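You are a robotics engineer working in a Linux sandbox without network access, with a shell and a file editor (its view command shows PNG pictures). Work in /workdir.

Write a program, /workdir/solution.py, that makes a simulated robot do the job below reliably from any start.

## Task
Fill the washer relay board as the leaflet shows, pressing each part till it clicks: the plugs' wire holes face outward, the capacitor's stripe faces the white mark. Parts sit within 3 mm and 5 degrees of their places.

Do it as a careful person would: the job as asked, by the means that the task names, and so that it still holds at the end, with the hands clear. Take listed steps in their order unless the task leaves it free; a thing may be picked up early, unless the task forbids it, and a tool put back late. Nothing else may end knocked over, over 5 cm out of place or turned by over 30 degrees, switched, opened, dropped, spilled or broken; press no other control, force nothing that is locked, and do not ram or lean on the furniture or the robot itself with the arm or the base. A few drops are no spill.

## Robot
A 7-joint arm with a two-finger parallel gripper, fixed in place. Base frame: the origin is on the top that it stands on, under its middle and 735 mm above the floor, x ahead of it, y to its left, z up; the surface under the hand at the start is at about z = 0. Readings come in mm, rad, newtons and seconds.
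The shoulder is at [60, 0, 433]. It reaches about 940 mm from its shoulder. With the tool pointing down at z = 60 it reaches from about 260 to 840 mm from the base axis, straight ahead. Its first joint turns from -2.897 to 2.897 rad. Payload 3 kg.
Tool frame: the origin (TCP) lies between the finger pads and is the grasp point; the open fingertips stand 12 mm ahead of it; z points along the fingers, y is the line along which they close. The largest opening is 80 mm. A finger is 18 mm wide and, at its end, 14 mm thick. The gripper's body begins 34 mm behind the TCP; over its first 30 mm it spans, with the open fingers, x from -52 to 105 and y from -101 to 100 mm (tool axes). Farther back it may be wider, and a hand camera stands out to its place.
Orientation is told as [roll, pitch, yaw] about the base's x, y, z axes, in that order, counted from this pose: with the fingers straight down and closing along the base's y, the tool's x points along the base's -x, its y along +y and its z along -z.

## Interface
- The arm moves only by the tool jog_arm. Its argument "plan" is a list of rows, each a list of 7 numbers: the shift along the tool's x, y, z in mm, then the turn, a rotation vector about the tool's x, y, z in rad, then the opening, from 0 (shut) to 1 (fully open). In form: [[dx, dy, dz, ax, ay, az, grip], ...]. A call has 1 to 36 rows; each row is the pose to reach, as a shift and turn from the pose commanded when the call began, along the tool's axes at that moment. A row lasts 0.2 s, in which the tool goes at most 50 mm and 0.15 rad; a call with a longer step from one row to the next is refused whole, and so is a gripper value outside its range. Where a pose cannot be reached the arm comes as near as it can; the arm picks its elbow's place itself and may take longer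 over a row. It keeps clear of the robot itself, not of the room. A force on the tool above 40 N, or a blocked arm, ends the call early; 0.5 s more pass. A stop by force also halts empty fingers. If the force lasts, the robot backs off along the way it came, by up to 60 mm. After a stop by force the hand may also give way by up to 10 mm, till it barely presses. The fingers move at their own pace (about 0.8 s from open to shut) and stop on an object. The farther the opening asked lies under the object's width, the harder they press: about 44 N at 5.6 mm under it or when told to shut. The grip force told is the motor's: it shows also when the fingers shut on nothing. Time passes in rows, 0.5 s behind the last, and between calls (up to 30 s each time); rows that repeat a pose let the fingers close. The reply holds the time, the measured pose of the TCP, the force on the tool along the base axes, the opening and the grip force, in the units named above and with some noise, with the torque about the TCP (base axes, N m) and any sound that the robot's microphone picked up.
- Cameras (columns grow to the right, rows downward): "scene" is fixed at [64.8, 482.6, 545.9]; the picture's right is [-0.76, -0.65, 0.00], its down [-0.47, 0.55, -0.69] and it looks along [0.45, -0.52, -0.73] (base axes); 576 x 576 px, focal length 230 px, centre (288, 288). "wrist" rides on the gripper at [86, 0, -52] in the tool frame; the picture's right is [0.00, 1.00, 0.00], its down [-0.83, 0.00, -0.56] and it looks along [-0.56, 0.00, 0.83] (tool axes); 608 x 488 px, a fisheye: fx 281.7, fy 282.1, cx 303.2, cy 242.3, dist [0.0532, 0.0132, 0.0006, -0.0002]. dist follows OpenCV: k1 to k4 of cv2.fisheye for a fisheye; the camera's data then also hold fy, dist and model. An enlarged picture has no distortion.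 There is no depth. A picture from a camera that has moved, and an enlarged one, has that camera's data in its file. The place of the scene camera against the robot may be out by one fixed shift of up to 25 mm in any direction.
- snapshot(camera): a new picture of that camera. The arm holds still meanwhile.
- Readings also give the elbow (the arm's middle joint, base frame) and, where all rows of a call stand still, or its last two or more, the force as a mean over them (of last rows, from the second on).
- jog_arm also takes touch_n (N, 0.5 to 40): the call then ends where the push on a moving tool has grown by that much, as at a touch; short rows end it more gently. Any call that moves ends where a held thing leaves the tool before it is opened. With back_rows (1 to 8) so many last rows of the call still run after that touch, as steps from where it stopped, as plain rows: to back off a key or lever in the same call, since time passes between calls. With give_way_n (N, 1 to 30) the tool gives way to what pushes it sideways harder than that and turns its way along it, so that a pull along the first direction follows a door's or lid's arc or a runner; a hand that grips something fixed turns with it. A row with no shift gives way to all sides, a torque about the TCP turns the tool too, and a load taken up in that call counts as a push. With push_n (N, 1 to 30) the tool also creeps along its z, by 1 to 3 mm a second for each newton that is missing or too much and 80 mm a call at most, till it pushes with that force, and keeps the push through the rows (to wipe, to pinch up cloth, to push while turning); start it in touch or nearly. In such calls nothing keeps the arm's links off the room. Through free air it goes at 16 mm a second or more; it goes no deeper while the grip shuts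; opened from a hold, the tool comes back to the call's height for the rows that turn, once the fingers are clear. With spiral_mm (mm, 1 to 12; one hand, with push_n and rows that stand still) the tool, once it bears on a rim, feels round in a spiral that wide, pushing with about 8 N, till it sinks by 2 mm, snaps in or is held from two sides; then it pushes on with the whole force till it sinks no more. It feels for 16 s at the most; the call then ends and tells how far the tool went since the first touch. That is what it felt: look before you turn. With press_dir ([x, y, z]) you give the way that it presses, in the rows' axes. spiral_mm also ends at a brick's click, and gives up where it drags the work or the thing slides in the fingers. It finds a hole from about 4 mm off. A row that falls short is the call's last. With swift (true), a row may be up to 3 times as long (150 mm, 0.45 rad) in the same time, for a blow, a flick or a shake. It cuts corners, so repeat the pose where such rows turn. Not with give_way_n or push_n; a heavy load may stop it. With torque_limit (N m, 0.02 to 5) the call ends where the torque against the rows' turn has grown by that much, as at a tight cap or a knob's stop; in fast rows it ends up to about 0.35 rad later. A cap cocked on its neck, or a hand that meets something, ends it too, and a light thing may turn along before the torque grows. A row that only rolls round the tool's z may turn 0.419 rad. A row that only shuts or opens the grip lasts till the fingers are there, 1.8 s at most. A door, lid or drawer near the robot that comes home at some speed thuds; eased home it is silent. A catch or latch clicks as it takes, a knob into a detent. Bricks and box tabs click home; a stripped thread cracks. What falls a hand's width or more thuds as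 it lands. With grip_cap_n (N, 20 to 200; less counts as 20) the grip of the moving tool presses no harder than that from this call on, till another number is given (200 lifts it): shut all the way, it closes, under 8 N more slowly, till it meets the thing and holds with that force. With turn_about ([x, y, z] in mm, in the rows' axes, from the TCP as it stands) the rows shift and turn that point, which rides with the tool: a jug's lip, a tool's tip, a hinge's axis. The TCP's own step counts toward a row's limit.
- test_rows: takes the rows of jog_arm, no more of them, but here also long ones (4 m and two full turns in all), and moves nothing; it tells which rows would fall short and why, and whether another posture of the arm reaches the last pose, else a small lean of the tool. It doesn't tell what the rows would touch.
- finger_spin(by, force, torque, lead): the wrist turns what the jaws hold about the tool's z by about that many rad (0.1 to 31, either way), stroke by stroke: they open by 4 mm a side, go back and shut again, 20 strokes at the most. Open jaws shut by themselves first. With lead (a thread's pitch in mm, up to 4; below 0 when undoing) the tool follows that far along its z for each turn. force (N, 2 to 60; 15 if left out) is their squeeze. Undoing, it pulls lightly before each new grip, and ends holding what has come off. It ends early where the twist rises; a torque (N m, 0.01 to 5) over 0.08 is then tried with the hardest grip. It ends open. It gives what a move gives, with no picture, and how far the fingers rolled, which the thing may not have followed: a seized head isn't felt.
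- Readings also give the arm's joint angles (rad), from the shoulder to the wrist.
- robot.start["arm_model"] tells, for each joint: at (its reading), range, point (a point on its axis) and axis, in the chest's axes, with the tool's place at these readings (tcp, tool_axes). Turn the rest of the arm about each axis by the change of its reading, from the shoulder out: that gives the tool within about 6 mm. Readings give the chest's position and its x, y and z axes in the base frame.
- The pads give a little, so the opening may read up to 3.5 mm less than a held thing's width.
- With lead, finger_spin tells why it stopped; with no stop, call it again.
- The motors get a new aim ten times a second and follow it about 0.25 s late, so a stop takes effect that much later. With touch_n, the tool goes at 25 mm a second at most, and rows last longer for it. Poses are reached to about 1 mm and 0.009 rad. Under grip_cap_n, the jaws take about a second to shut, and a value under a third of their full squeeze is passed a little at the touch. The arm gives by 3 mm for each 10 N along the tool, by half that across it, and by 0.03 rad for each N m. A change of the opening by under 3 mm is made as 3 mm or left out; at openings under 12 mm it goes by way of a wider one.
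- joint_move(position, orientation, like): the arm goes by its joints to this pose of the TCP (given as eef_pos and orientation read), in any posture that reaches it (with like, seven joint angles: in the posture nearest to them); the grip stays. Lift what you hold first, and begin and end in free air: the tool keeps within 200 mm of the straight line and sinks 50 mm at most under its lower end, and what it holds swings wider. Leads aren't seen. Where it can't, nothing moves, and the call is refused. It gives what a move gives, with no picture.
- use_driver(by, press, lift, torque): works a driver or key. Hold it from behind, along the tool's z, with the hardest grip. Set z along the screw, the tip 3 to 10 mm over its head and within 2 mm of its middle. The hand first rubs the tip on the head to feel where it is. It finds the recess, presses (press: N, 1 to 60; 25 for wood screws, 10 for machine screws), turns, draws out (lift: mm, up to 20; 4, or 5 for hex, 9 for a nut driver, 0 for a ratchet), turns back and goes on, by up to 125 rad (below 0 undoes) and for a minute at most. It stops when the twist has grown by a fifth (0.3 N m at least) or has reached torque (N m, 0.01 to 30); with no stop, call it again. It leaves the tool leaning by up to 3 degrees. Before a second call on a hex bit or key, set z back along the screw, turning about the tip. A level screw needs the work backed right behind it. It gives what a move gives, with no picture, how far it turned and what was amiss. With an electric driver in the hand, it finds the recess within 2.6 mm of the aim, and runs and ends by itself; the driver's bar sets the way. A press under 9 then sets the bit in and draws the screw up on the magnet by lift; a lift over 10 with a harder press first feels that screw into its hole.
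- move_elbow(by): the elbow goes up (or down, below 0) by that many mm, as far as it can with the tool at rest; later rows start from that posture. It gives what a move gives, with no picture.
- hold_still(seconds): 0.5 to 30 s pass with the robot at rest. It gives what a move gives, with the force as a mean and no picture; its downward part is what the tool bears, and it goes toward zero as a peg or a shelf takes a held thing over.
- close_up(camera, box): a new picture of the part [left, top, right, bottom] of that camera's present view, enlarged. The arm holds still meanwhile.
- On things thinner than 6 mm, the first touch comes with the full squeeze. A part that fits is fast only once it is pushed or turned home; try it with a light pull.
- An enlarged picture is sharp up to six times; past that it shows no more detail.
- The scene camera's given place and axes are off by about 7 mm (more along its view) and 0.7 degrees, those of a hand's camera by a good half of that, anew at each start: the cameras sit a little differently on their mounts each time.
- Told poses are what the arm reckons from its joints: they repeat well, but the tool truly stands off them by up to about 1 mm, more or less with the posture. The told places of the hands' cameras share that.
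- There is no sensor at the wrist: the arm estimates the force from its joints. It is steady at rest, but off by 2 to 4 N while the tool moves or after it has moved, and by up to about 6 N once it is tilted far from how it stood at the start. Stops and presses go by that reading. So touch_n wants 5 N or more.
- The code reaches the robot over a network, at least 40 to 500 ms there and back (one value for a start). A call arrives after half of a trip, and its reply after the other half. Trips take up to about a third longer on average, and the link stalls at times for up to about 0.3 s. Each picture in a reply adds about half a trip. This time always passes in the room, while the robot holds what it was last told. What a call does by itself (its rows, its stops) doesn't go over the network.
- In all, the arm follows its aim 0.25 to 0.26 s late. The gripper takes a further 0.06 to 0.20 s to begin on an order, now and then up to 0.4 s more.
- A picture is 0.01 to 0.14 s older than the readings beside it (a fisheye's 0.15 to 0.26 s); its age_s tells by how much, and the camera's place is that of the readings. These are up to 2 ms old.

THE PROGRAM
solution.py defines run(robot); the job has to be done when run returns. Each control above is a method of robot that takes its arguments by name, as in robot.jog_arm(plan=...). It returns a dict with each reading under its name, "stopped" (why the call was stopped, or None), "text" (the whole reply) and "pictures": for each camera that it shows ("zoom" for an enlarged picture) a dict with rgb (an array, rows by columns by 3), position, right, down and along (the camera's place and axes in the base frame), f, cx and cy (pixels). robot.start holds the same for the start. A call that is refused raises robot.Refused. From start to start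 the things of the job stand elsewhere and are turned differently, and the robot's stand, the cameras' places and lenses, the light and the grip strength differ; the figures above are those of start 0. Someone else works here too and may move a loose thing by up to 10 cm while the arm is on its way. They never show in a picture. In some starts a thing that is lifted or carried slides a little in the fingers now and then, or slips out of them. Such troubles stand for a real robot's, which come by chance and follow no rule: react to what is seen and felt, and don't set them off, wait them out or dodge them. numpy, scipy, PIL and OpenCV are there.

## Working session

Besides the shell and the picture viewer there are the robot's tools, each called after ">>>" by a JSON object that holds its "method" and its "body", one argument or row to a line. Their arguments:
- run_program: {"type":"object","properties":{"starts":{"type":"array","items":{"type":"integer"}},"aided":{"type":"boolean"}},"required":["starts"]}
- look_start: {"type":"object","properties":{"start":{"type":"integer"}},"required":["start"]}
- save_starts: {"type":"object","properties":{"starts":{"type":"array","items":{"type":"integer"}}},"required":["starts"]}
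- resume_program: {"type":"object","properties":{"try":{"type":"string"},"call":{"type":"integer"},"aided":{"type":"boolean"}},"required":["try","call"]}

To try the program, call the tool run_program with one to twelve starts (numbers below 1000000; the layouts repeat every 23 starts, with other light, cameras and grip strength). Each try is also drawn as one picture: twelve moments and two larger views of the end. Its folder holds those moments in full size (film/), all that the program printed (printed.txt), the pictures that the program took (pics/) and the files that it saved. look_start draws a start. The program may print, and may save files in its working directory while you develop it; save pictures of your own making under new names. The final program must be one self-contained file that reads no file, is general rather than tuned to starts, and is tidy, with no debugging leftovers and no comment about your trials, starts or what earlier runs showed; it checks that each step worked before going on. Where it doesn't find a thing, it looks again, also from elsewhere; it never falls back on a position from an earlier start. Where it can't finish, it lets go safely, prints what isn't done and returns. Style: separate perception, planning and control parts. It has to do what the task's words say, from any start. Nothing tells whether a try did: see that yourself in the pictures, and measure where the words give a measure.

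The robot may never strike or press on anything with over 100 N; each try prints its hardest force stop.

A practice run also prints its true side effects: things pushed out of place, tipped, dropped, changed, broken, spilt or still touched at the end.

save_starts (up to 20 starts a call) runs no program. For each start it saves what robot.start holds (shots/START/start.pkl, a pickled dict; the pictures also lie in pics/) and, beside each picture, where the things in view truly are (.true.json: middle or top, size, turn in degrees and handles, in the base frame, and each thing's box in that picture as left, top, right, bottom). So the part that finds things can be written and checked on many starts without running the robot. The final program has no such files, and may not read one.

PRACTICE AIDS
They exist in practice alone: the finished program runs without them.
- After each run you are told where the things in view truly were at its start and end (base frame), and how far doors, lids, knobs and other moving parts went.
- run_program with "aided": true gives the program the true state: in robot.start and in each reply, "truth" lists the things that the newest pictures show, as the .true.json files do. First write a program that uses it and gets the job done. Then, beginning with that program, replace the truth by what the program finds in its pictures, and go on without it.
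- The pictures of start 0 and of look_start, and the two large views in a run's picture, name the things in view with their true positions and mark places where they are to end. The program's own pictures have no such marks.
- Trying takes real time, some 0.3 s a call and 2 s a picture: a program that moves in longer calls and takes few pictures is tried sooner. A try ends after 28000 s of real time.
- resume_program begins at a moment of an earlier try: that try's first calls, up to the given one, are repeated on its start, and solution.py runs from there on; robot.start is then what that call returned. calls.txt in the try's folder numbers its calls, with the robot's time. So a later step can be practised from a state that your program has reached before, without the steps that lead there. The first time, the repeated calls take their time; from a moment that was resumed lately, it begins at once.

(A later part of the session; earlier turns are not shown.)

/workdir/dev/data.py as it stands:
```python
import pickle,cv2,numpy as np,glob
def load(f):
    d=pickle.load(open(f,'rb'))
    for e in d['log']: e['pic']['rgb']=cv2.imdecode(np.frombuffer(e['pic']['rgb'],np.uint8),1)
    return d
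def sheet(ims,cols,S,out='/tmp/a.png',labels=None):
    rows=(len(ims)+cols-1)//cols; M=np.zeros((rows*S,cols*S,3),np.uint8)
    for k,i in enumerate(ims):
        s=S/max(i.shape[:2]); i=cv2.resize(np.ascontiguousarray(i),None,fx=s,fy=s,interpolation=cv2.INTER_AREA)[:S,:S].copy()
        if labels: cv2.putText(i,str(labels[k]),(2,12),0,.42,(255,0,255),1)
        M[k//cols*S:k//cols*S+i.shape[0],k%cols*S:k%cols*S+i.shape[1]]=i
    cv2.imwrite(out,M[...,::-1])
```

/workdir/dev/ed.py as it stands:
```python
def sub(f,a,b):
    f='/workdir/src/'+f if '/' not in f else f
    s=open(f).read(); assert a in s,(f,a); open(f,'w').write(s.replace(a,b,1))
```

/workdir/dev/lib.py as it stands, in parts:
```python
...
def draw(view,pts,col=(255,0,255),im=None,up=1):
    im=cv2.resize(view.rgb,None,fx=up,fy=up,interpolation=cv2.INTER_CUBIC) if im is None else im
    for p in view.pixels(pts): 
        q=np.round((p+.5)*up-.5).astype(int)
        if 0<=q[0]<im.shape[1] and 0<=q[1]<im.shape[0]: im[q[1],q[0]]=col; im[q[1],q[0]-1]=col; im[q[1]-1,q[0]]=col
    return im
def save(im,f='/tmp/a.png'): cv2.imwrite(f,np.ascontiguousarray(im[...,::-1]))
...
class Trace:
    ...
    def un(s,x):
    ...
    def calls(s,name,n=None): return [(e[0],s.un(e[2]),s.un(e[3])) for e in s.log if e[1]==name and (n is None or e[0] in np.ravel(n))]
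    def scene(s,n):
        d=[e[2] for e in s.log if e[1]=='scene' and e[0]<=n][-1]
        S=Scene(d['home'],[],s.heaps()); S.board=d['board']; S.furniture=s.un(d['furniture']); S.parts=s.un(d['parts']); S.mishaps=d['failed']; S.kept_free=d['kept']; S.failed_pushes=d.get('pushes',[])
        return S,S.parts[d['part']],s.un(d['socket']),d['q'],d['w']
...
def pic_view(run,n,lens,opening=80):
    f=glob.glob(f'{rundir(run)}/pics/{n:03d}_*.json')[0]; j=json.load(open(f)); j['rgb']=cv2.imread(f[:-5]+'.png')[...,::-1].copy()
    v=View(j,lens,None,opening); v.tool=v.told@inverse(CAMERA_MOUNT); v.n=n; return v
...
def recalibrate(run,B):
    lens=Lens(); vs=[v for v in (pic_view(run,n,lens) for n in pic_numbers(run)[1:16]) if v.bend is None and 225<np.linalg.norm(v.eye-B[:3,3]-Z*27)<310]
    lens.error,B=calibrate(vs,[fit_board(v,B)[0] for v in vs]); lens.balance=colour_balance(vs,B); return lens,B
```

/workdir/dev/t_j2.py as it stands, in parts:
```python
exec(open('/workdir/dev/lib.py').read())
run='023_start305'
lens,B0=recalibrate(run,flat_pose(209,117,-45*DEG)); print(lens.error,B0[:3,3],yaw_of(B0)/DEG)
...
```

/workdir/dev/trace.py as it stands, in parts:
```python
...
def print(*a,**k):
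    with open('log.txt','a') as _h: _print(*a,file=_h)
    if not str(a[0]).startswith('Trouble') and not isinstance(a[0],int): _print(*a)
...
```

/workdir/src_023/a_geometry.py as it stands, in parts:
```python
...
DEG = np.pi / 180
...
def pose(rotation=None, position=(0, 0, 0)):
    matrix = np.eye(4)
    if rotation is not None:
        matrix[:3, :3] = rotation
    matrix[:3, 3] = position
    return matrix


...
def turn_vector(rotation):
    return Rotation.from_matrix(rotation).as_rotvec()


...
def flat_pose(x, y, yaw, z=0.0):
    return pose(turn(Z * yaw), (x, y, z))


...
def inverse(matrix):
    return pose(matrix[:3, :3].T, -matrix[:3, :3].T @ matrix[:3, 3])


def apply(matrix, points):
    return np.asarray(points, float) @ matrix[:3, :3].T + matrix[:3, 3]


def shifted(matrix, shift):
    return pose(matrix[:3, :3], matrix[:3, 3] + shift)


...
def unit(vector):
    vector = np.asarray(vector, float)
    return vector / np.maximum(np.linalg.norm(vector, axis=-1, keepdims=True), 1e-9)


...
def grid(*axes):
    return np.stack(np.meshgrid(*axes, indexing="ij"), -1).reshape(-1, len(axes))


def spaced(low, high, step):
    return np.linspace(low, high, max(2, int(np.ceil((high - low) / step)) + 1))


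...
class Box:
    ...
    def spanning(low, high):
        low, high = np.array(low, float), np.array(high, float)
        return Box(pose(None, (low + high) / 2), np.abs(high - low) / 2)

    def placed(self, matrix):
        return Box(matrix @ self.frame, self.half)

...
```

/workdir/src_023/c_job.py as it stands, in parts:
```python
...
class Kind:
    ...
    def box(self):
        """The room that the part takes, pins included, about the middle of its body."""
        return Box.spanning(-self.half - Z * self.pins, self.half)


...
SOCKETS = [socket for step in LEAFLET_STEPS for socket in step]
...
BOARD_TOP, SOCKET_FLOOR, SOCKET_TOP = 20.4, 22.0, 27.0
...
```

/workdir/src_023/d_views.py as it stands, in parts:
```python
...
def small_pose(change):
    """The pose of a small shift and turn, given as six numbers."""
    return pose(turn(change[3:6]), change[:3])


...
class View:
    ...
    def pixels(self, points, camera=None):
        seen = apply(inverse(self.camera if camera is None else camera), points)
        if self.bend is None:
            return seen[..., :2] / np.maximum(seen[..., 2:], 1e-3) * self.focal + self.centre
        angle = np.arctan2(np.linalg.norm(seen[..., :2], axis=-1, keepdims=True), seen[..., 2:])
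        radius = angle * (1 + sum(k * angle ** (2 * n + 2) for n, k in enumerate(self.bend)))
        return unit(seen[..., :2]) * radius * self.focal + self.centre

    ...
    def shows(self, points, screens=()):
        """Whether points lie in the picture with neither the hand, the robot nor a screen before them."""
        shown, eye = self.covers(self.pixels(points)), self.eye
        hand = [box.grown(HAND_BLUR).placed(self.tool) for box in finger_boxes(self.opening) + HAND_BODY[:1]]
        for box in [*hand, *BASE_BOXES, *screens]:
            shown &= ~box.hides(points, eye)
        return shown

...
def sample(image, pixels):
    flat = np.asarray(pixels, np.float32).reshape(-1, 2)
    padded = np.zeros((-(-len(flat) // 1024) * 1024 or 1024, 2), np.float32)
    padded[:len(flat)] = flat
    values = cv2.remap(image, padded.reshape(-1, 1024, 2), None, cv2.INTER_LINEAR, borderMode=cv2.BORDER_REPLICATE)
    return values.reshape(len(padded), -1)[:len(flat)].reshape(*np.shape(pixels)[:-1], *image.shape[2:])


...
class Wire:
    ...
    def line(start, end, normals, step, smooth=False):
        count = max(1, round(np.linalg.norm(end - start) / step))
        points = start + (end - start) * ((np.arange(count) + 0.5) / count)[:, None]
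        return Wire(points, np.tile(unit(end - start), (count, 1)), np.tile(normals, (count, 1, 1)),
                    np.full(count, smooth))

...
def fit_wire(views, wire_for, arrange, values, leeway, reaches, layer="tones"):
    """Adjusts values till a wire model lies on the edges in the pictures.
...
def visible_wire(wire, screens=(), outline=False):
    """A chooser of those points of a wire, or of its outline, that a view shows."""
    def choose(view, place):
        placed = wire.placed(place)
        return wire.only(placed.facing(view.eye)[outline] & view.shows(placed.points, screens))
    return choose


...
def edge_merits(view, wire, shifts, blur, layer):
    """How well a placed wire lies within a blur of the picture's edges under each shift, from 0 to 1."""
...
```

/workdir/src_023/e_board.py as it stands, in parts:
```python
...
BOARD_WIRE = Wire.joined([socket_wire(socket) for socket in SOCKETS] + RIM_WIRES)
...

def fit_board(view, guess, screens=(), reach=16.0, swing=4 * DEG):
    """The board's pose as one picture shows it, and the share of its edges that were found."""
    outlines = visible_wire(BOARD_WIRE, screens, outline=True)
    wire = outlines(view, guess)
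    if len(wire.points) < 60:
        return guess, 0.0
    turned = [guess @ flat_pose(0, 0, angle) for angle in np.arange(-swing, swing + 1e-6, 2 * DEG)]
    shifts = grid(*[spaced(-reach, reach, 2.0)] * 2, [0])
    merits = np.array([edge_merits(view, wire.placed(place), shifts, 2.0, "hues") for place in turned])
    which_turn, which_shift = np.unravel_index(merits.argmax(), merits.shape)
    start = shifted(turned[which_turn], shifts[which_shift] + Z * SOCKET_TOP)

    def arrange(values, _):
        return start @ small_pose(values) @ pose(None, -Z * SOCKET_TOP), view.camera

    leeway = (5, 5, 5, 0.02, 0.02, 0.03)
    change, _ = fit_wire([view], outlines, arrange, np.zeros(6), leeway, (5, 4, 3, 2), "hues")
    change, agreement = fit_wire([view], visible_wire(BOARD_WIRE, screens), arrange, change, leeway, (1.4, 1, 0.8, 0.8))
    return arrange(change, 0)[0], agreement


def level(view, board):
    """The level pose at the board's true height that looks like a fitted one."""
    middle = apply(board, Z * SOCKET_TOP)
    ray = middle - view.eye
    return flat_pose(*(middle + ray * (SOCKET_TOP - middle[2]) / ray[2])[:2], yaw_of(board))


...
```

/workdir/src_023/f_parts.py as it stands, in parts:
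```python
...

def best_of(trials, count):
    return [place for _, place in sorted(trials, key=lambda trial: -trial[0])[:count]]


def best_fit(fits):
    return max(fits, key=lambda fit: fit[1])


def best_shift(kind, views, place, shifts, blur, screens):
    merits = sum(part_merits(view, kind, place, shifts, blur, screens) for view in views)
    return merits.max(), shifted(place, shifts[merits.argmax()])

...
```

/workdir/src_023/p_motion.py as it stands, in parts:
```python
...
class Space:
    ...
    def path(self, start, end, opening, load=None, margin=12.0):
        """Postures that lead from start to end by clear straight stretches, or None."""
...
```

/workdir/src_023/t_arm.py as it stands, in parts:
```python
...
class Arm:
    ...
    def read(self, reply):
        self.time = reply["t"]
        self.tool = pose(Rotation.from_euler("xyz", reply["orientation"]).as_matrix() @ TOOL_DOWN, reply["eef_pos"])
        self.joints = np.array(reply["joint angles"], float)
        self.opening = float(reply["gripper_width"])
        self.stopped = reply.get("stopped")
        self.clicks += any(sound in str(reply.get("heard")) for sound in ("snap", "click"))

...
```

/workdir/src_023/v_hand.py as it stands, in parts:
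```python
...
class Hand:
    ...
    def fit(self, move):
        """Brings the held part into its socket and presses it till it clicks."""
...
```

```bash
cd /workdir && cat > dev/mk_boardfits.py <<'E'
exec(open('/workdir/dev/lib.py').read())
out=[]
rng=np.random.default_rng(0)
for r in sorted(glob.glob('/workdir/runs/02[012]_start*')):
    T=Trace(r); k=0
    for e in T.log:
        if e[1]=='fit_board' and (e[3][1]<0.62 or rng.random()<0.06):
            if r.endswith('251') and k>4: continue
            k+=1; out.append((r,e[0]))
pickle.dump(out,open('/workdir/data/boardfits.pkl','wb')); print(len(out))
E
python3 dev/mk_boardfits.py
cat > dev/t_bf.py <<'E'
exec(open('/workdir/dev/lib.py').read())
ims=[]
for r,n in pickle.load(open('/workdir/data/boardfits.pkl','rb')):
    T=Trace(r); (_,a,res),=T.calls('fit_board',n)[:1]
    if res[1]>0.62: continue
    F,ag=fit_board(*a); E=inverse(a[1])@F
    G,ag2=F,ag
    for _ in range(3):
        G,ag2=fit_board(a[0],level(a[0],G),a[2],4,2*DEG)
    E2=inverse(a[1])@G
    print(r[-3:],n,'reach',a[3:4],'%.2f'%ag,E[:3,3].round(1),(turn_vector(E[:3,:3])/DEG).round(1),'-> %.2f'%ag2,E2[:3,3].round(1),(turn_vector(E2[:3,:3])/DEG).round(1))
E
OMP_NUM_THREADS=1 python3 dev/t_bf.py
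```

```text
77
207 1112 reach [24] 0.49 [-8.3  1.5 -0.3] [ 1.9  0.1 -0.1] -> 0.49 [-8.3  1.5 -0.3] [ 1.9  0.  -0.1]
207 1121 reach [24] 0.56 [ 1.2 -6.6  1. ] [-0.4  0.6  0.8] -> 0.36 [ 1.6 -8.4  6.1] [ 1.  -0.5  0.9]
209 1036 reach [24] 0.47 [-0.9  2.3  3.2] [0.4 2.  0.5] -> 0.53 [-0.   1.8 -0.9] [2.1 0.1 0.2]
210 678 reach [24] 0.51 [ 0.5 -0.1 -0.4] [ 2.1 -0.  -0. ] -> 0.52 [ 0.5 -0.1 -0.4] [ 2.1 -0.  -0. ]
210 1084 reach [24] 0.50 [ 1.4 -0.8 -0. ] [2.2 0.  2.3] -> 0.50 [ 1.4 -0.8 -0. ] [2.2 0.  2.3]
210 1102 reach [24] 0.49 [-9.  -0.4 -0.5] [ 2.1  0.2 -0.2] -> 0.49 [-8.9 -0.4 -0.5] [ 2.1  0.2 -0.1]
213 567 reach [24] 0.48 [-3.   0.7  2.5] [0.7 2.2 0.3] -> 0.49 [-1.9  0.4 -0.6] [ 2.4 -0.2  0.2]
215 915 reach [24] 0.53 [ 0.9  0.1 -0.8] [ 2.  -0.3  0. ] -> 0.53 [ 0.9  0.1 -0.8] [ 2.  -0.3  0. ]
218 879 reach [24] 0.50 [ 0.7 -0.6 -0.4] [ 1.9 -0.1 -0. ] -> 0.49 [ 0.7 -0.8 -0.3] [ 1.6  0.  -0. ]
218 960 reach [24] 0.48 [-0.3  0.3 -0.3] [ 1.5 -0.1  0. ] -> 0.48 [-0.3  0.3 -0.3] [ 1.5 -0.1  0. ]
229 603 reach [24] 0.50 [-0.3 -0.9 -1.1] [1.9 0.1 0. ] -> 0.50 [-0.3 -0.9 -1.1] [2.  0.1 0. ]
229 732 reach [24] 0.49 [ 1.2  2.  -0.2] [ 2.4 -0.2 -0.2] -> 0.49 [ 1.2  1.9 -0.2] [ 2.4 -0.3 -0.2]
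229 878 reach [4] 0.47 [-2.2  1.5  3.6] [0.6 2.1 0.5] -> 0.47 [-2.2  1.5  3.6] [0.6 2.1 0.5]
230 739 reach [24] 0.47 [ 0.5  0.1 -0.7] [ 2.2 -0.  -0.2] -> 0.46 [ 0.5  0.2 -0.6] [ 1.9 -0.  -0.2]
230 1098 reach [24] 0.41 [-0.7 -2.9  2.5] [0.1 1.9 0.9] -> 0.69 [ 0.1 -2.8 -0.8] [0.  0.  0.6]
230 1114 reach [24] 0.48 [ 0.1  2.  -1.1] [ 1.9 -0.1  0.5] -> 0.48 [ 0.1  2.  -1.1] [ 1.9 -0.   0.5]
230 1123 reach [24] 0.34 [-0.7 -5.5  3.1] [0.4 1.9 1.1] -> 0.31 [ 0.1 -6.9  5.7] [ 0.8 -0.5  0.8]
230 1141 reach [24] 0.50 [-2.4 -0.4 -0.9] [ 2.1  0.  -0.1] -> 0.49 [-2.4 -0.3 -0.7] [ 2.1 -0.  -0. ]
237 590 reach [24] 0.51 [-0.5 -0.1 -0.7] [ 1.7 -0.3  0.1] -> 0.51 [-0.5 -0.1 -0.7] [ 1.7 -0.3  0.1]
244 769 reach [24] 0.51 [-1.   0.2 -0.6] [2.  0.1 0. ] -> 0.51 [-1.   0.2 -0.6] [2.  0.1 0. ]
245 529 reach [24] 0.41 [-0.8 -0.8  2.3] [-0.7  2.5  0.2] -> 0.71 [ 0.  -0.1  0.2] [0.1 0.3 0.1]
245 575 reach [24] 0.44 [-1.6 -0.8  3.4] [-0.3  2.6  0.2] -> 0.71 [-0.5 -0.5  0.3] [0.2 0.3 0.1]
245 1007 reach [24] 0.43 [0.1 0.  6.7] [0.2 0.2 0.1] -> 0.52 [ 0.1 -0.5 -0.8] [2.  0.3 0. ]
247 1032 reach [24] 0.55 [-0.7  0.3 -0.7] [ 2.1 -0.   0.1] -> 0.55 [-0.6  0.3 -0.7] [ 2.1 -0.1  0.1]
250 5 reach [] 0.62 [-2.3  0.1 -1.6] [-0.1 -0.4  2.1] -> 0.62 [-2.3  0.1 -1.6] [-0.1 -0.4  2.1]
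250 663 reach [24] 0.45 [ 0.9  2.8 -0.2] [ 1.6 -0.3  0.4] -> 0.44 [ 0.9  2.8 -0.2] [ 1.6 -0.3  0.4]
250 710 reach [24] 0.47 [-0.3 -0.5 -0.9] [ 1.9 -0.1 -0. ] -> 0.47 [-0.3 -0.4 -0.9] [ 1.9 -0.1 -0. ]
250 877 reach [24] 0.48 [ 0.3  2.  -1. ] [2.1 0.2 0.1] -> 0.48 [ 0.3  2.1 -1. ] [2.1 0.2 0.1]
251 1021 reach [4] 0.48 [ 0.3 -0.7 -0.7] [ 0.9  0.4 -0.5] -> 0.48 [ 0.3 -0.7 -0.7] [ 0.9  0.4 -0.5]
251 1033 reach [24] 0.54 [ 0.4 -0.5 -0.6] [ 2.3  0.  -0.1] -> 0.54 [ 0.4 -0.5 -0.6] [ 2.3  0.  -0.1]
251 1049 reach [24] 0.50 [-0.1  0.8 -0.6] [ 2.2 -0.   0. ] -> 0.50 [-0.1  0.8 -0.6] [ 2.2 -0.   0. ]
251 1065 reach [24] 0.51 [ 0.   0.8 -0.5] [ 2.3 -0.1  0. ] -> 0.51 [ 0.   0.7 -0.5] [ 2.3 -0.2  0.1]
253 970 reach [24] 0.17 [-8.4 24.6  4.1] [-0.1  0.6 -4.3] -> 0.22 [-4.8 24.6 -9.2] [  0.1   0.5 -10.5]
253 974 reach [24] 0.17 [-9.9 25.7  0.1] [-0.   0.2 -6.5] -> 0.20 [-13.8  30.1  -3. ] [  0.6   1.1 -11. ]
253 978 reach [24] 0.15 [-3.2 22.8  0. ] [ 0.2  1.1 -5.8] -> 0.21 [ 1.5 26.3 -1.1] [  0.5   0.4 -12.6]
256 1080 reach [24] 0.52 [-0.1  2.9  0.4] [ 2.2  0.2 -0.5] -> 0.52 [-0.1  2.9  0.5] [ 2.2  0.2 -0.5]
274 379 reach [4] 0.51 [ 0.  -0.7  0.2] [0.4 0.4 0.5] -> 0.50 [ 0.  -0.7  0.2] [0.4 0.3 0.6]
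274 965 reach [24] 0.45 [-0.9  1.3 -0.6] [ 2.3  0.1 -0.4] -> 0.45 [-0.9  1.3 -0.6] [ 2.3  0.1 -0.4]
275 674 reach [24] 0.51 [-0.   0.9 -0.3] [ 1.3 -0.1 -0.4] -> 0.50 [-0.   0.9 -0.3] [ 1.3 -0.1 -0.4]
275 932 reach [24] 0.37 [ 1.3 -3.7  6.9] [-0.1 -0.5  0.5] -> 0.33 [ 0.8 -7.6  5.8] [-0.8  1.2  1. ]
297 408 reach [4] 0.54 [-0.1  0.1 -0.4] [0.1 0.1 0.4] -> 0.54 [-0.1  0.1 -0.4] [0.1 0.1 0.5]
297 989 reach [24] 0.50 [-1.4  0.2 -0.1] [ 1.9  0.2 -0.2] -> 0.50 [-1.4  0.2 -0.1] [ 1.9  0.1 -0.2]
297 1001 reach [24] 0.50 [-0.7 -1.6 -0.6] [ 2.   0.3 -0.4] -> 0.50 [-0.7 -1.6 -0.6] [ 2.   0.3 -0.3]
297 1027 reach [24] 0.52 [ 0.3 -1.7 -0. ] [ 1.9  0.3 -0.3] -> 0.52 [ 0.3 -1.7 -0.1] [ 1.9  0.3 -0.3]
```

```bash
cd /workdir && cat > dev/t_bf.py <<'E'
exec(open('/workdir/dev/lib.py').read())
def fit_new(view, guess, screens=(), reach=16.0, swing=4 * DEG, mode=0):
    outlines, edges = visible_wire(BOARD_WIRE, screens, outline=True), visible_wire(BOARD_WIRE, screens)
    wire = outlines(view, guess)
    if len(wire.points) < 60:
        return guess, 0.0
    turned = [guess @ flat_pose(0, 0, angle) for angle in np.arange(-swing, swing + 1e-6, 2 * DEG)]
    shifts = grid(*[spaced(-reach, reach, 2.0)] * 2, [0])
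    merits = np.array([edge_merits(view, wire.placed(place), shifts, 2.0, "hues") for place in turned])
    which_turn, which_shift = np.unravel_index(merits.argmax(), merits.shape)
    start = shifted(turned[which_turn], shifts[which_shift] + Z * SOCKET_TOP)
    def arrange(values, _):
        return start @ small_pose(values) @ pose(None, -Z * SOCKET_TOP), view.camera
    fits=[]
    for rise in (5,0.01):
        change, _ = fit_wire([view], outlines, arrange, np.zeros(6), (5,5,rise,1e-4,1e-4,0.03), (5, 4, 3, 2), "hues")
        change, _ = fit_wire([view], edges, arrange, change, (5,5,rise,1e-4,1e-4,0.03), (2, 1.4))
        change, agreement = fit_wire([view], edges, arrange, change, (5,5,5,.02,.02,.03), (1.4, 1, 0.8, 0.8))
        fits.append((arrange(change, 0)[0], agreement))
    return fits
if not os.path.exists('/workdir/data/boardfits_full.pkl'):
    C=[]
    for r,n in pickle.load(open('/workdir/data/boardfits.pkl','rb')):
        T=Trace(r); (_,a,res),=T.calls('fit_board',n)[:1]; C.append((r[-3:],n,a,res))
    run='023_start305'; lens,B0=recalibrate(run,flat_pose(209,117,-45*DEG))
    fitted=lambda B:[s.kind.box.placed(B@s.seat) for s in SOCKETS[:10]]; B=flat_pose(279.8,171.8,-60*DEG)
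    for n in (1093,1129,1332): C.append(('305',n,[pic_view(run,n,lens),B,fitted(B),24,4.8*DEG],(B,.42)))
    for n in (1116,1152,1355):
        w=pic_view(run,n,lens,17); C.append(('305',n,[w,B,fitted(B)+[Box.spanning((-10,-10,-6),(10,10,20)).placed(w.tool)],4,0],(B,.42)))
    pickle.dump(C,open('/workdir/data/boardfits_full.pkl','wb'))
C=pickle.load(open('/workdir/data/boardfits_full.pkl','rb'))
if sys.argv[0].endswith('t_bf.py'):
  for r,n,a,res in C:
    s=''
    for F,ag in fit_new(*a):
        E=inverse(a[1])@F; s+=' | %.2f %s %s'%(ag,E[:3,3].round(1),(turn_vector(E[:3,:3])/DEG).round(1))
    print(r,n,a[3:4],'%.2f'%res[1],s)
E
OMP_NUM_THREADS=1 python3 dev/t_bf.py | tr -s ' '
```

```text
207 20 [18] 0.73 | 0.73 [ 2.9 4.4 -1.1] [-0.1 0.2 0.1] | 0.73 [ 2.9 4.4 -1.1] [-0.1 0.2 0.1]
207 24 [18] 0.72 | 0.72 [-2.5 4.9 -1.3] [ 0.2 -0.1 0.1] | 0.72 [-2.4 4.9 -1.3] [ 0.2 -0.1 0.1]
207 416 [24] 0.72 | 0.72 [ 0.2 -4. 0.1] [-0.2 -0.1 -0.7] | 0.72 [ 0.2 -4. 0.1] [-0.2 -0.1 -0.7]
207 466 [24] 0.71 | 0.71 [ 0.5 -1.7 0.2] [-0.1 -0.1 0.2] | 0.71 [ 0.5 -1.7 0.2] [-0.1 -0.1 0.2]
207 857 [4] 0.74 | 0.74 [-0.4 1. -0.8] [-0.3 0. -0.2] | 0.74 [-0.4 1. -0.7] [-0.3 -0. -0.2]
207 1112 [24] 0.49 | 0.67 [-8.3 1.7 0. ] [-0.1 0. -0.1] | 0.67 [-8.3 1.7 0. ] [-0.1 0. -0.1]
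207 1121 [24] 0.56 | 0.63 [ 1.5 -6.3 -0.1] [-0.2 -0. 0.8] | 0.63 [ 1.5 -6.3 -0.1] [-0. -0. 0.8]
209 349 [4] 0.71 | 0.71 [ 0.2 -0.3 0. ] [ 0.1 -0.1 -0. ] | 0.71 [ 0.2 -0.3 0. ] [ 0.1 -0.1 -0. ]
209 706 [4] 0.75 | 0.75 [ 0.3 0.7 -0.1] [-0.1 -0. -0. ] | 0.75 [ 0.3 0.7 -0.1] [-0.1 -0. -0. ]
209 1036 [24] 0.47 | 0.54 [-0.1 0.6 -0. ] [0.1 0.3 0.2] | 0.41 [-0.1 0.6 -0.2] [-0.1 0.6 1.1]
210 678 [24] 0.51 | 0.71 [0.5 0.1 0. ] [-0.2 -0. -0.1] | 0.71 [0.5 0.1 0. ] [-0.2 -0. -0.1]
210 1084 [24] 0.50 | 0.70 [ 1.4 -0.9 -0.3] [0. 0.1 2.3] | 0.70 [ 1.4 -0.9 -0.3] [0. 0.1 2.3]
210 1102 [24] 0.49 | 0.65 [-8.9 -0.4 -0.4] [-0.1 0.1 -0.2] | 0.65 [-8.9 -0.3 -0.4] [-0.1 0.2 -0.2]
211 21 [18] 0.68 | 0.68 [-2. 1.7 -8.9] [ 0.7 -0.2 -0.2] | 0.32 [3.5 2.9 1.2] [ 0.8 -0.9 0.1]
213 17 [18] 0.72 | 0.72 [13.4 -0.6 4.7] [-0. -0.4 -0. ] | 0.54 [11.7 -0.7 2.5] [-0.3 0.4 0.2]
213 258 [24] 0.69 | 0.69 [-0.9 3.4 -0.7] [ 0. 0.1 -0.5] | 0.69 [-0.9 3.4 -0.7] [ 0. 0.1 -0.5]
213 315 [4] 0.72 | 0.72 [ 1.5 0.3 -0.7] [ 0. -0.2 -0.1] | 0.72 [ 1.5 0.3 -0.7] [ 0. -0.2 -0.1]
213 567 [24] 0.48 | 0.73 [-1.9 0.3 -0.8] [ 0.1 -0.1 0.2] | 0.51 [-2.1 0.1 -0.5] [0.4 0.2 0.5]
215 915 [24] 0.53 | 0.72 [ 0.8 0.3 -0.7] [ 0. -0.2 -0. ] | 0.72 [ 0.8 0.3 -0.7] [ 0. -0.2 -0. ]
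215 1083 [4] 0.72 | 0.71 [ 0.1 0.5 -0.1] [ 0. 0.1 -0.1] | 0.71 [ 0.1 0.5 -0.1] [ 0. 0.1 -0.1]
216 22 [18] 0.66 | 0.66 [-5.3 -3.6 2.8] [ 0.6 0. -0.2] | 0.66 [-5.3 -3.6 2.8] [ 0.6 0. -0.2]
216 562 [4] 0.72 | 0.72 [-0.3 0.7 0.3] [ 0.2 0.1 -0.1] | 0.72 [-0.3 0.7 0.3] [ 0.2 0.1 -0.1]
218 657 [4] 0.75 | 0.75 [-0.2 1. -0.1] [ 0.1 0.1 -0.1] | 0.75 [-0.2 1. -0.1] [ 0.1 0.1 -0.1]
218 879 [24] 0.50 | 0.71 [ 0.6 -0.3 -0.1] [-0. 0.1 -0.2] | 0.71 [ 0.6 -0.3 -0.1] [-0. 0.1 -0.2]
218 960 [24] 0.48 | 0.69 [-0.3 1. -0.2] [ 0. 0. -0.1] | 0.69 [-0.3 1. -0.2] [ 0. 0. -0.1]
229 603 [24] 0.50 | 0.69 [-0.3 -0.4 -0.2] [-0. -0. 0.] | 0.69 [-0.3 -0.4 -0.2] [-0. -0. 0.]
229 732 [24] 0.49 | 0.72 [ 1.2 2. -0.2] [ 0. -0.2 -0.2] | 0.72 [ 1.2 2. -0.2] [ 0. -0.2 -0.2]
229 878 [4] 0.47 | 0.78 [-0.7 1.4 -0.1] [-0. -0. -0.] | 0.78 [-0.7 1.4 -0.1] [-0. -0. -0.]
230 739 [24] 0.47 | 0.67 [ 0.6 0.2 -0.3] [-0.1 -0.1 -0.1] | 0.67 [ 0.6 0.2 -0.3] [-0.1 -0.1 -0.1]
230 1098 [24] 0.41 | 0.48 [ 0.1 -3.9 -0.5] [0.5 0.3 0.6] | 0.70 [ 0.1 -2.8 -0.8] [-0.1 0.1 0.5]
230 1114 [24] 0.48 | 0.70 [ 0. 2.5 -0.3] [-0. 0.1 0.5] | 0.70 [ 0. 2.5 -0.3] [-0. 0.1 0.5]
230 1123 [24] 0.34 | 0.32 [-0.1 -5.7 3.9] [-0.6 -0.6 1.2] | 0.68 [ 0. -4.6 -0.3] [-0.1 0.1 0.8]
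230 1141 [24] 0.50 | 0.69 [-2.5 -0.2 -0.6] [-0.1 -0. -0. ] | 0.69 [-2.5 -0.2 -0.6] [-0.1 -0. -0. ]
235 427 [4] 0.70 | 0.70 [ 0.7 0.2 -0.3] [ 0.2 -0. -0. ] | 0.70 [ 0.7 0.2 -0.3] [ 0.2 -0. -0. ]
237 590 [24] 0.51 | 0.75 [-0.6 0.4 -0.3] [ 0.1 -0.1 0.1] | 0.75 [-0.6 0.4 -0.3] [ 0.1 -0.1 0.1]
243 281 [4] 0.68 | 0.68 [ 0.6 0.2 -0. ] [ 0.1 0.1 -0.1] | 0.68 [ 0.6 0.2 -0. ] [ 0.1 0.1 -0.1]
244 769 [24] 0.51 | 0.71 [-0.9 0.5 -0.1] [ 0.1 -0.2 0.1] | 0.71 [-0.9 0.5 -0.1] [ 0.1 -0.2 0.1]
245 20 [18] 0.71 | 0.71 [-0.8 5.3 0.8] [ 0.9 -0.1 -0.4] | 0.71 [-0.8 5.3 0.8] [ 0.9 -0.1 -0.4]
245 503 [4] 0.73 | 0.73 [ 0.1 -0.5 0.2] [ 0.3 -0. 0.2] | 0.73 [ 0.1 -0.5 0.2] [ 0.3 -0. 0.2]
245 529 [24] 0.41 | 0.71 [ 0. -0.1 0.2] [0.1 0.3 0.1] | 0.71 [ 0. -0.1 0.2] [0.1 0.3 0.1]
245 575 [24] 0.44 | 0.71 [-0.5 -0.5 0.3] [0.2 0.3 0.1] | 0.71 [-0.5 -0.5 0.3] [0.2 0.3 0.1]
245 1007 [24] 0.43 | 0.42 [0.1 0. 6.7] [0.2 0.2 0.1] | 0.43 [-0.1 -1.1 -0.1] [0.8 0.5 1. ]
246 680 [4] 0.75 | 0.75 [ 0.6 -0.8 -0.4] [-0.2 0.1 -0.1] | 0.75 [ 0.6 -0.8 -0.4] [-0.2 0.1 -0.1]
247 482 [24] 0.73 | 0.73 [-0. -0.1 0.1] [0. 0. 0.] | 0.73 [-0. -0.1 0.1] [0. 0. 0.]
247 1032 [24] 0.55 | 0.72 [-0.6 0.6 -0.1] [ 0.1 -0.2 0.1] | 0.72 [-0.6 0.6 -0.1] [ 0.1 -0.2 0.1]
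248 375 [4] 0.72 | 0.72 [ 0.1 -0.4 -0.2] [ 0. 0.1 -0. ] | 0.72 [ 0.1 -0.4 -0.2] [ 0. 0.1 -0. ]
250 5 [] 0.62 | 0.62 [-2.3 0.1 -1.6] [-0.1 -0.4 2.1] | 0.62 [-2.3 0.1 -1.6] [-0.1 -0.4 2.1]
250 663 [24] 0.45 | 0.67 [0.7 3.3 0.1] [-0.1 0.3 0.4] | 0.67 [0.7 3.3 0.1] [-0.1 0.3 0.4]
250 710 [24] 0.47 | 0.68 [-0.4 -0.1 -0.2] [-0.2 0.2 -0.1] | 0.68 [-0.4 -0.1 -0.2] [-0.2 0.2 -0.1]
250 877 [24] 0.48 | 0.68 [ 0.3 2.4 -0.3] [-0.1 0.2 0.1] | 0.68 [ 0.3 2.4 -0.3] [-0.1 0.2 0.1]
251 618 [24] 0.70 | 0.70 [-0. -0.2 0.1] [ 0.1 -0. 0.1] | 0.70 [-0. -0.2 0.1] [ 0.1 -0. 0.1]
251 1021 [4] 0.48 | 0.72 [ 0.8 -0. -0.2] [ 0.1 0.1 -0.1] | 0.72 [ 0.8 0. -0.1] [ 0.1 0.1 -0.1]
251 1033 [24] 0.54 | 0.73 [ 0.5 -0.3 -0. ] [ 0.1 0. -0.2] | 0.73 [ 0.5 -0.3 -0. ] [ 0.1 0. -0.2]
251 1049 [24] 0.50 | 0.71 [-0.1 1. -0.1] [ 0.1 0. -0. ] | 0.71 [-0.1 1. -0.1] [ 0.1 0. -0. ]
251 1065 [24] 0.51 | 0.72 [-0. 1. -0.1] [ 0.1 0. -0. ] | 0.72 [-0. 1. -0.1] [ 0.1 0. -0. ]
253 970 [24] 0.17 | 0.16 [-8.4 24.6 3.8] [-0. 0.3 -4.2] | 0.16 [-8.1 23.6 0.2] [ 0. 0.2 -4.7]
253 974 [24] 0.17 | 0.17 [-10.2 25.8 -0.3] [-0.1 0.2 -6.5] | 0.17 [-10.7 26. -0.1] [ 0.1 0.3 -6.5]
253 978 [24] 0.15 | 0.15 [-6.8 23.7 2.1] [-0.1 -0.1 -5.9] | 0.14 [-5.4 22.9 -0.1] [ 0.1 -0.1 -5.7]
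254 412 [4] 0.71 | 0.71 [-0.3 -0.1 0.7] [ 0.1 -0.1 0. ] | 0.71 [-0.3 -0.1 0.7] [ 0.1 -0.1 0. ]
255 238 [24] 0.70 | 0.70 [-0.5 2. -0.1] [0.1 0.1 0.4] | 0.70 [-0.5 2. -0.1] [0.1 0.1 0.4]
256 1080 [24] 0.52 | 0.71 [-0. 3. 0.4] [ 0.3 -0.1 -0.4] | 0.71 [-0. 3. 0.4] [ 0.3 -0.1 -0.4]
257 5 [] 0.65 | 0.65 [-4.3 0.3 2.5] [-0.2 -0.3 1.7] | 0.65 [-4.2 0.2 2.5] [-0.2 -0.3 1.7]
259 677 [4] 0.80 | 0.80 [0.1 0.9 0.2] [0. 0.1 0.1] | 0.80 [0.1 0.9 0.2] [0. 0.1 0.1]
261 20 [18] 0.72 | 0.72 [-1.1 5.4 -1.3] [-0. -0. 0.] | 0.72 [-1.1 5.4 -1.3] [-0. -0. 0.]
262 31 [18] 0.66 | 0.66 [ 1.6 -1.4 -2.7] [0.4 0.2 0. ] | 0.66 [ 1.6 -1.4 -2.7] [0.4 0.2 0. ]
263 455 [4] 0.72 | 0.72 [-0.3 -0.6 -0.2] [-0.2 -0.1 0.1] | 0.72 [-0.3 -0.6 -0.2] [-0.2 -0.1 0.1]
274 306 [24] 0.67 | 0.67 [-1. 1.3 0.4] [ 0.2 -0.1 -0.4] | 0.67 [-1. 1.3 0.4] [ 0.2 -0.1 -0.4]
274 330 [24] 0.66 | 0.66 [0.9 1.8 0.3] [ 0.1 -0.1 0.1] | 0.66 [0.9 1.8 0.3] [ 0.1 -0.1 0.2]
274 379 [4] 0.51 | 0.69 [-0. -0.3 0.3] [ 0.2 -0.2 -0. ] | 0.69 [-0. -0.3 0.3] [ 0.2 -0.2 -0. ]
274 965 [24] 0.45 | 0.48 [-0.8 0.2 0.9] [ 0.3 -0.1 -0.3] | 0.67 [-0.8 1.7 0.2] [ 0.3 -0. -0.4]
275 425 [4] 0.73 | 0.73 [-0.2 -0.3 -0.3] [-0.1 0.1 -0. ] | 0.73 [-0.2 -0.3 -0.3] [-0.1 0.1 -0. ]
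275 674 [24] 0.51 | 0.70 [-0. 1.6 -0.2] [-0.1 -0. -0.5] | 0.70 [-0. 1.6 -0.2] [-0.1 -0. -0.5]
275 932 [24] 0.37 | 0.37 [ 1.3 -3.6 6.9] [-0.1 -0.4 0.5] | 0.67 [ 1.2 -4.5 0.3] [0. 0. 0.5]
297 408 [4] 0.54 | 0.74 [-0.3 0.4 -0.1] [-0.2 -0.1 0. ] | 0.72 [-0.3 0.4 -0.1] [-0.2 -0.1 0. ]
297 989 [24] 0.50 | 0.71 [-1.4 0.5 0.4] [ 0. 0.1 -0.1] | 0.71 [-1.4 0.5 0.4] [ 0. 0.1 -0.1]
297 1001 [24] 0.50 | 0.73 [-0.6 -1. 0.5] [ 0. 0. -0.2] | 0.73 [-0.6 -1. 0.5] [ 0. 0. -0.2]
297 1027 [24] 0.52 | 0.75 [ 0.4 -1.4 0.6] [-0. 0.1 -0.1] | 0.75 [ 0.4 -1.4 0.6] [-0. 0.1 -0.1]
305 1093 [24] 0.42 | 0.67 [-0. 0.4 -1.7] [-0.1 -0. 0.1] | 0.66 [-0. 0.4 -1.7] [-0.1 0. 0.1]
305 1129 [24] 0.42 | 0.68 [ 0.4 0.3 -1.7] [-0.2 -0.1 0.1] | 0.68 [ 0.4 0.3 -1.7] [-0.2 -0.1 0.1]
305 1332 [24] 0.42 | 0.68 [ 0.2 0.4 -1.6] [-0.1 0. 0.1] | 0.68 [ 0.2 0.4 -1.6] [-0.2 0. 0.1]
305 1116 [4] 0.42 | 0.76 [ 0.7 0.2 -1.9] [-0.2 -0.1 0.2] | 0.76 [ 0.7 0.2 -1.9] [-0.2 -0.1 0.2]
305 1152 [4] 0.42 | 0.75 [ 0.6 0.3 -2. ] [-0.2 -0.1 0.2] | 0.75 [ 0.6 0.3 -2. ] [-0.2 -0.1 0.2]
305 1355 [4] 0.42 | 0.75 [ 0.4 0. -2. ] [-0.2 -0.1 0.2] | 0.75 [ 0.4 0. -2. ] [-0.2 -0.1 0.2]
```

```bash
cd /workdir && python3 - <<'E'
exec(open('dev/ed.py').read())
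s=open('src/e_board.py').read()
a=s.index('def fit_board('); b=s.index('def level(')
s=s[:a]+'''def best_board(view, wire, guess, angles, shifts, blur, layer):
    """Of some turns and shifts of a guess, the pose at which a wire of the board lies best on the picture's edges."""
    turned = [guess @ flat_pose(0, 0, angle) for angle in angles]
    merits = np.array([edge_merits(view, wire.placed(place), shifts, blur, layer) for place in turned])
    which_turn, which_shift = np.unravel_index(merits.argmax(), merits.shape)
    return shifted(turned[which_turn], shifts[which_shift])


def refine_board(view, wire_for, start, leeway, reaches, layer="tones"):
    """The pose near a start at which the board's edges lie on those in a picture, and the share of them that do."""
    def arrange(values, _):
        return shifted(start, Z * SOCKET_TOP) @ small_pose(values) @ pose(None, -Z * SOCKET_TOP), view.camera

    change, agreement = fit_wire([view], wire_for, arrange, np.zeros(6), leeway, reaches, layer)
    return arrange(change, 0)[0], agreement


def fit_board(view, guess, screens=(), reach=16.0, swing=4 * DEG):
    """The board's pose as one picture shows it, and the share of its edges that were found.

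    Many edges run side by side, so the board is kept level till the last and is tried from several starts.
    """
    outlines, edges = visible_wire(BOARD_WIRE, screens, outline=True), visible_wire(BOARD_WIRE, screens)
    if len(outlines(view, guess).points) < 60:
        return guess, 0.0
    rough = best_board(view, outlines(view, guess), guess, np.arange(-swing, swing + 1e-6, 2 * DEG),
                       grid(*[spaced(-reach, reach, 2.0)] * 2, [0]), 2.0, "hues")
    leeways = [(5, 5, rise, 1e-4, 1e-4, 0.03) for rise in (5, 0.01)]
    starts = [refine_board(view, outlines, rough, leeway, (5, 4, 3, 2), "hues")[0] for leeway in leeways]
    starts = [refine_board(view, edges, start, leeway, (2, 1.4))[0] for start, leeway in zip(starts, leeways)]
    starts.append(best_board(view, edges(view, starts[1]), starts[1], np.arange(-3, 4) * 0.5 * DEG,
                             grid(*[spaced(-3, 3, 0.6)] * 2, [0]), 0.4, "tones"))
    return best_fit(refine_board(view, edges, start, (5, 5, 5, 0.02, 0.02, 0.03), (1.4, 1, 0.8, 0.8)) for start in starts)


'''+s[b:]
s=s.replace('''(1.4, 1, 0.8, 0.8)) for start in starts)''','''(1.4, 1, 0.8, 0.8))
                    for start in starts)''')
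open('src/e_board.py','w').write(s)
sub('f_parts.py','''def best_of(trials, count):
    return [place for _, place in sorted(trials, key=lambda trial: -trial[0])[:count]]


def best_fit(fits):
    return max(fits, key=lambda fit: fit[1])


''','')
open('src/d_views.py','a').write('''

def best_of(trials, count):
    """The poses of the best of some trials, each a merit and a pose."""
    return [place for _, place in sorted(trials, key=lambda trial: -trial[0])[:count]]


def best_fit(fits):
    """The best of some fits, each a pose and a score."""
    return max(fits, key=lambda fit: fit[1])
''')
E
cat > dev/t_bf2.py <<'E'
exec(open('/workdir/dev/lib.py').read())
C=pickle.load(open('/workdir/data/boardfits_full.pkl','rb')); t=time.time()
for r,n,a,res in C:
    F,ag=fit_board(*a); E=inverse(a[1])@F
    if ag<0.64 or ag<res[1]-.01: print(r,n,a[3:4],'%.2f'%res[1],' | %.2f %s %s'%(ag,E[:3,3].round(1),(turn_vector(E[:3,:3])/DEG).round(1)))
print((time.time()-t)/len(C))
E
OMP_NUM_THREADS=1 python3 dev/t_bf2.py | tr -s ' '
```

```text
207 1121 [24] 0.56 | 0.63 [ 1.5 -6.3 -0.1] [-0. -0. 0.8]
250 5 [] 0.62 | 0.62 [-2.3 0.1 -1.6] [-0.1 -0.5 2.1]
253 970 [24] 0.17 | 0.16 [-8.4 24.7 4.2] [-0.1 0.4 -4.2]
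253 974 [24] 0.17 | 0.21 [-7.3 26.3 0.8] [-0. -0.1 -8.1]
253 978 [24] 0.15 | 0.22 [-1.7 24.4 -0.3] [ 0.6 -0.6 -7.4]
0.26520425727568475
```

```bash
cd /workdir; cat > dev/m2.py <<'E'
exec(open('/workdir/dev/lib.py').read())
def top(run,sc=0.5,z=0):
    T=Trace(run); S=T.scene(9999)[0]; V=T.un(T.wide)
    ys,xs=np.mgrid[:int(1000*sc),:int(1560*sc)]; P=apply(S.home,np.stack([xs/sc-780,580-ys/sc,0*xs+z],-1))
    best=np.full(xs.shape,-9.); im=np.zeros((*xs.shape,3),np.uint8)
    for v in V:
        w=np.where(v.shows(P),unit(v.eye-P)[...,2],-9); m=w>best; best=np.maximum(best,w); im[m]=sample(v.rgb,v.pixels(P))[m]
    for u in (-600,600): cv2.line(im,(int((u+780)*sc),0),(int((u+780)*sc),9999),(255,0,0),1)
    for v in (450,-330): cv2.line(im,(0,int((580-v)*sc)),(9999,int((580-v)*sc)),(255,0,0),1)
    cv2.putText(im,run,(5,20),0,.7,(255,255,0),2)
    return im
ims=[top(r) for r in sys.argv[1:]]
save(np.vstack([np.hstack(ims[i:i+2]) for i in range(0,len(ims),2)]))
E
python3 dev/m2.py start253 start254 start255 start248 start274 start263
```

```text
(no output)
```

View /tmp/a.png

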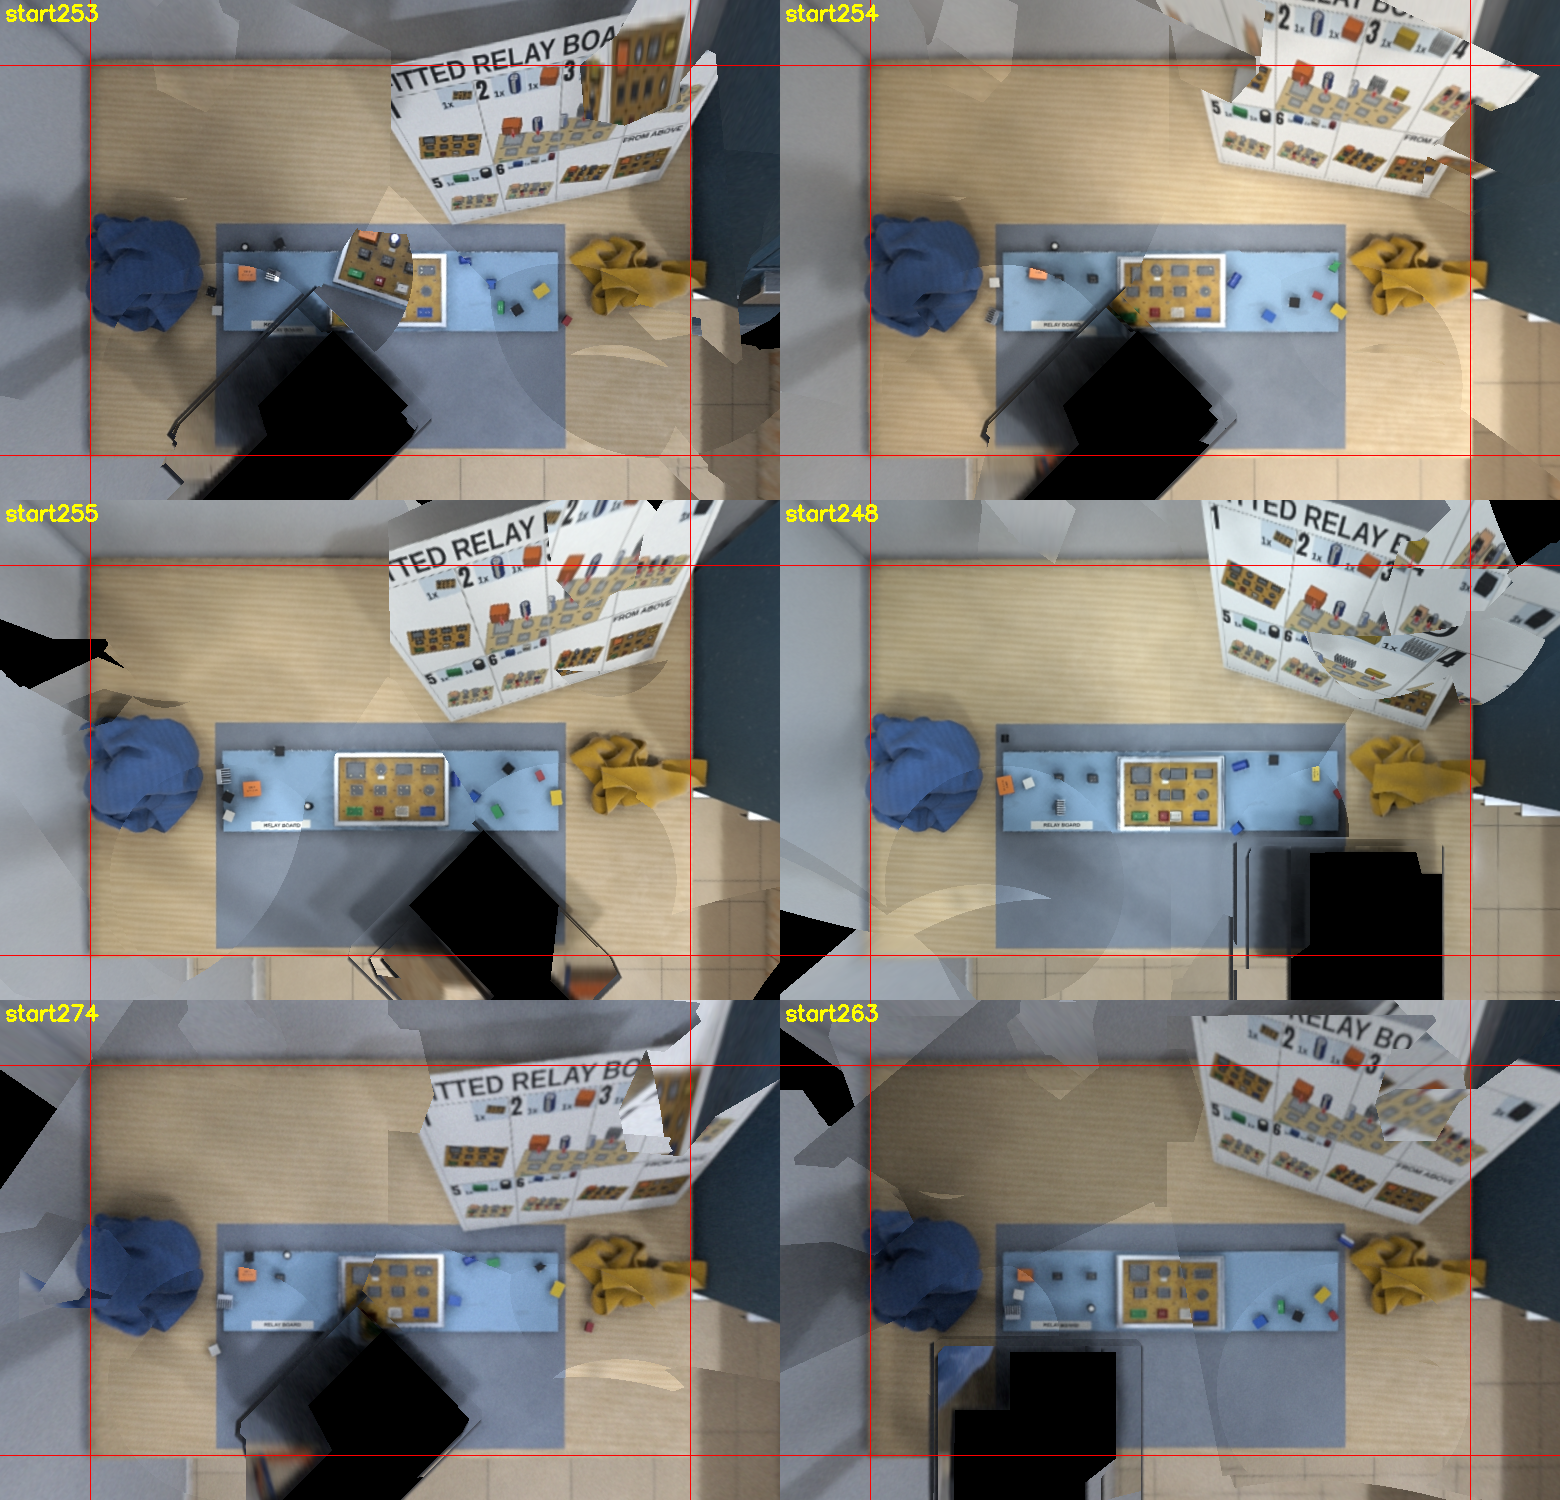

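```bash
cd /workdir && cat > dev/m3.py <<'E'
exec(open('/workdir/dev/lib.py').read())
ims=[]
for run,idx in (('start253',(0,2)),('start248',(0,2)),('start263',(1,2))):
    T=Trace(run); S=T.scene(9999)[0]; V=T.un(T.wide)
    for i in idx:
        v=V[i]; im=None
        zs=np.arange(0,700,12)
        for (u,w,top),c in (((-610,460,700),(255,0,0)),((-640,490,700),(0,255,0)),((610,-70,260),(255,0,0)),((610,460,260),(255,0,0))):
            P=apply(S.home,[(u,w,z) for z in zs if z<top]); im=draw(v,P,c,im)
        im=draw(v,apply(S.home,[(610,w,230) for w in np.arange(-70,460,12)]),(255,255,0),im)
        ims.append(im)
save(np.vstack([np.hstack(ims[i:i+3]) for i in range(0,len(ims),3)]))
E
python3 dev/m3.py
```

```text
(no output)
```

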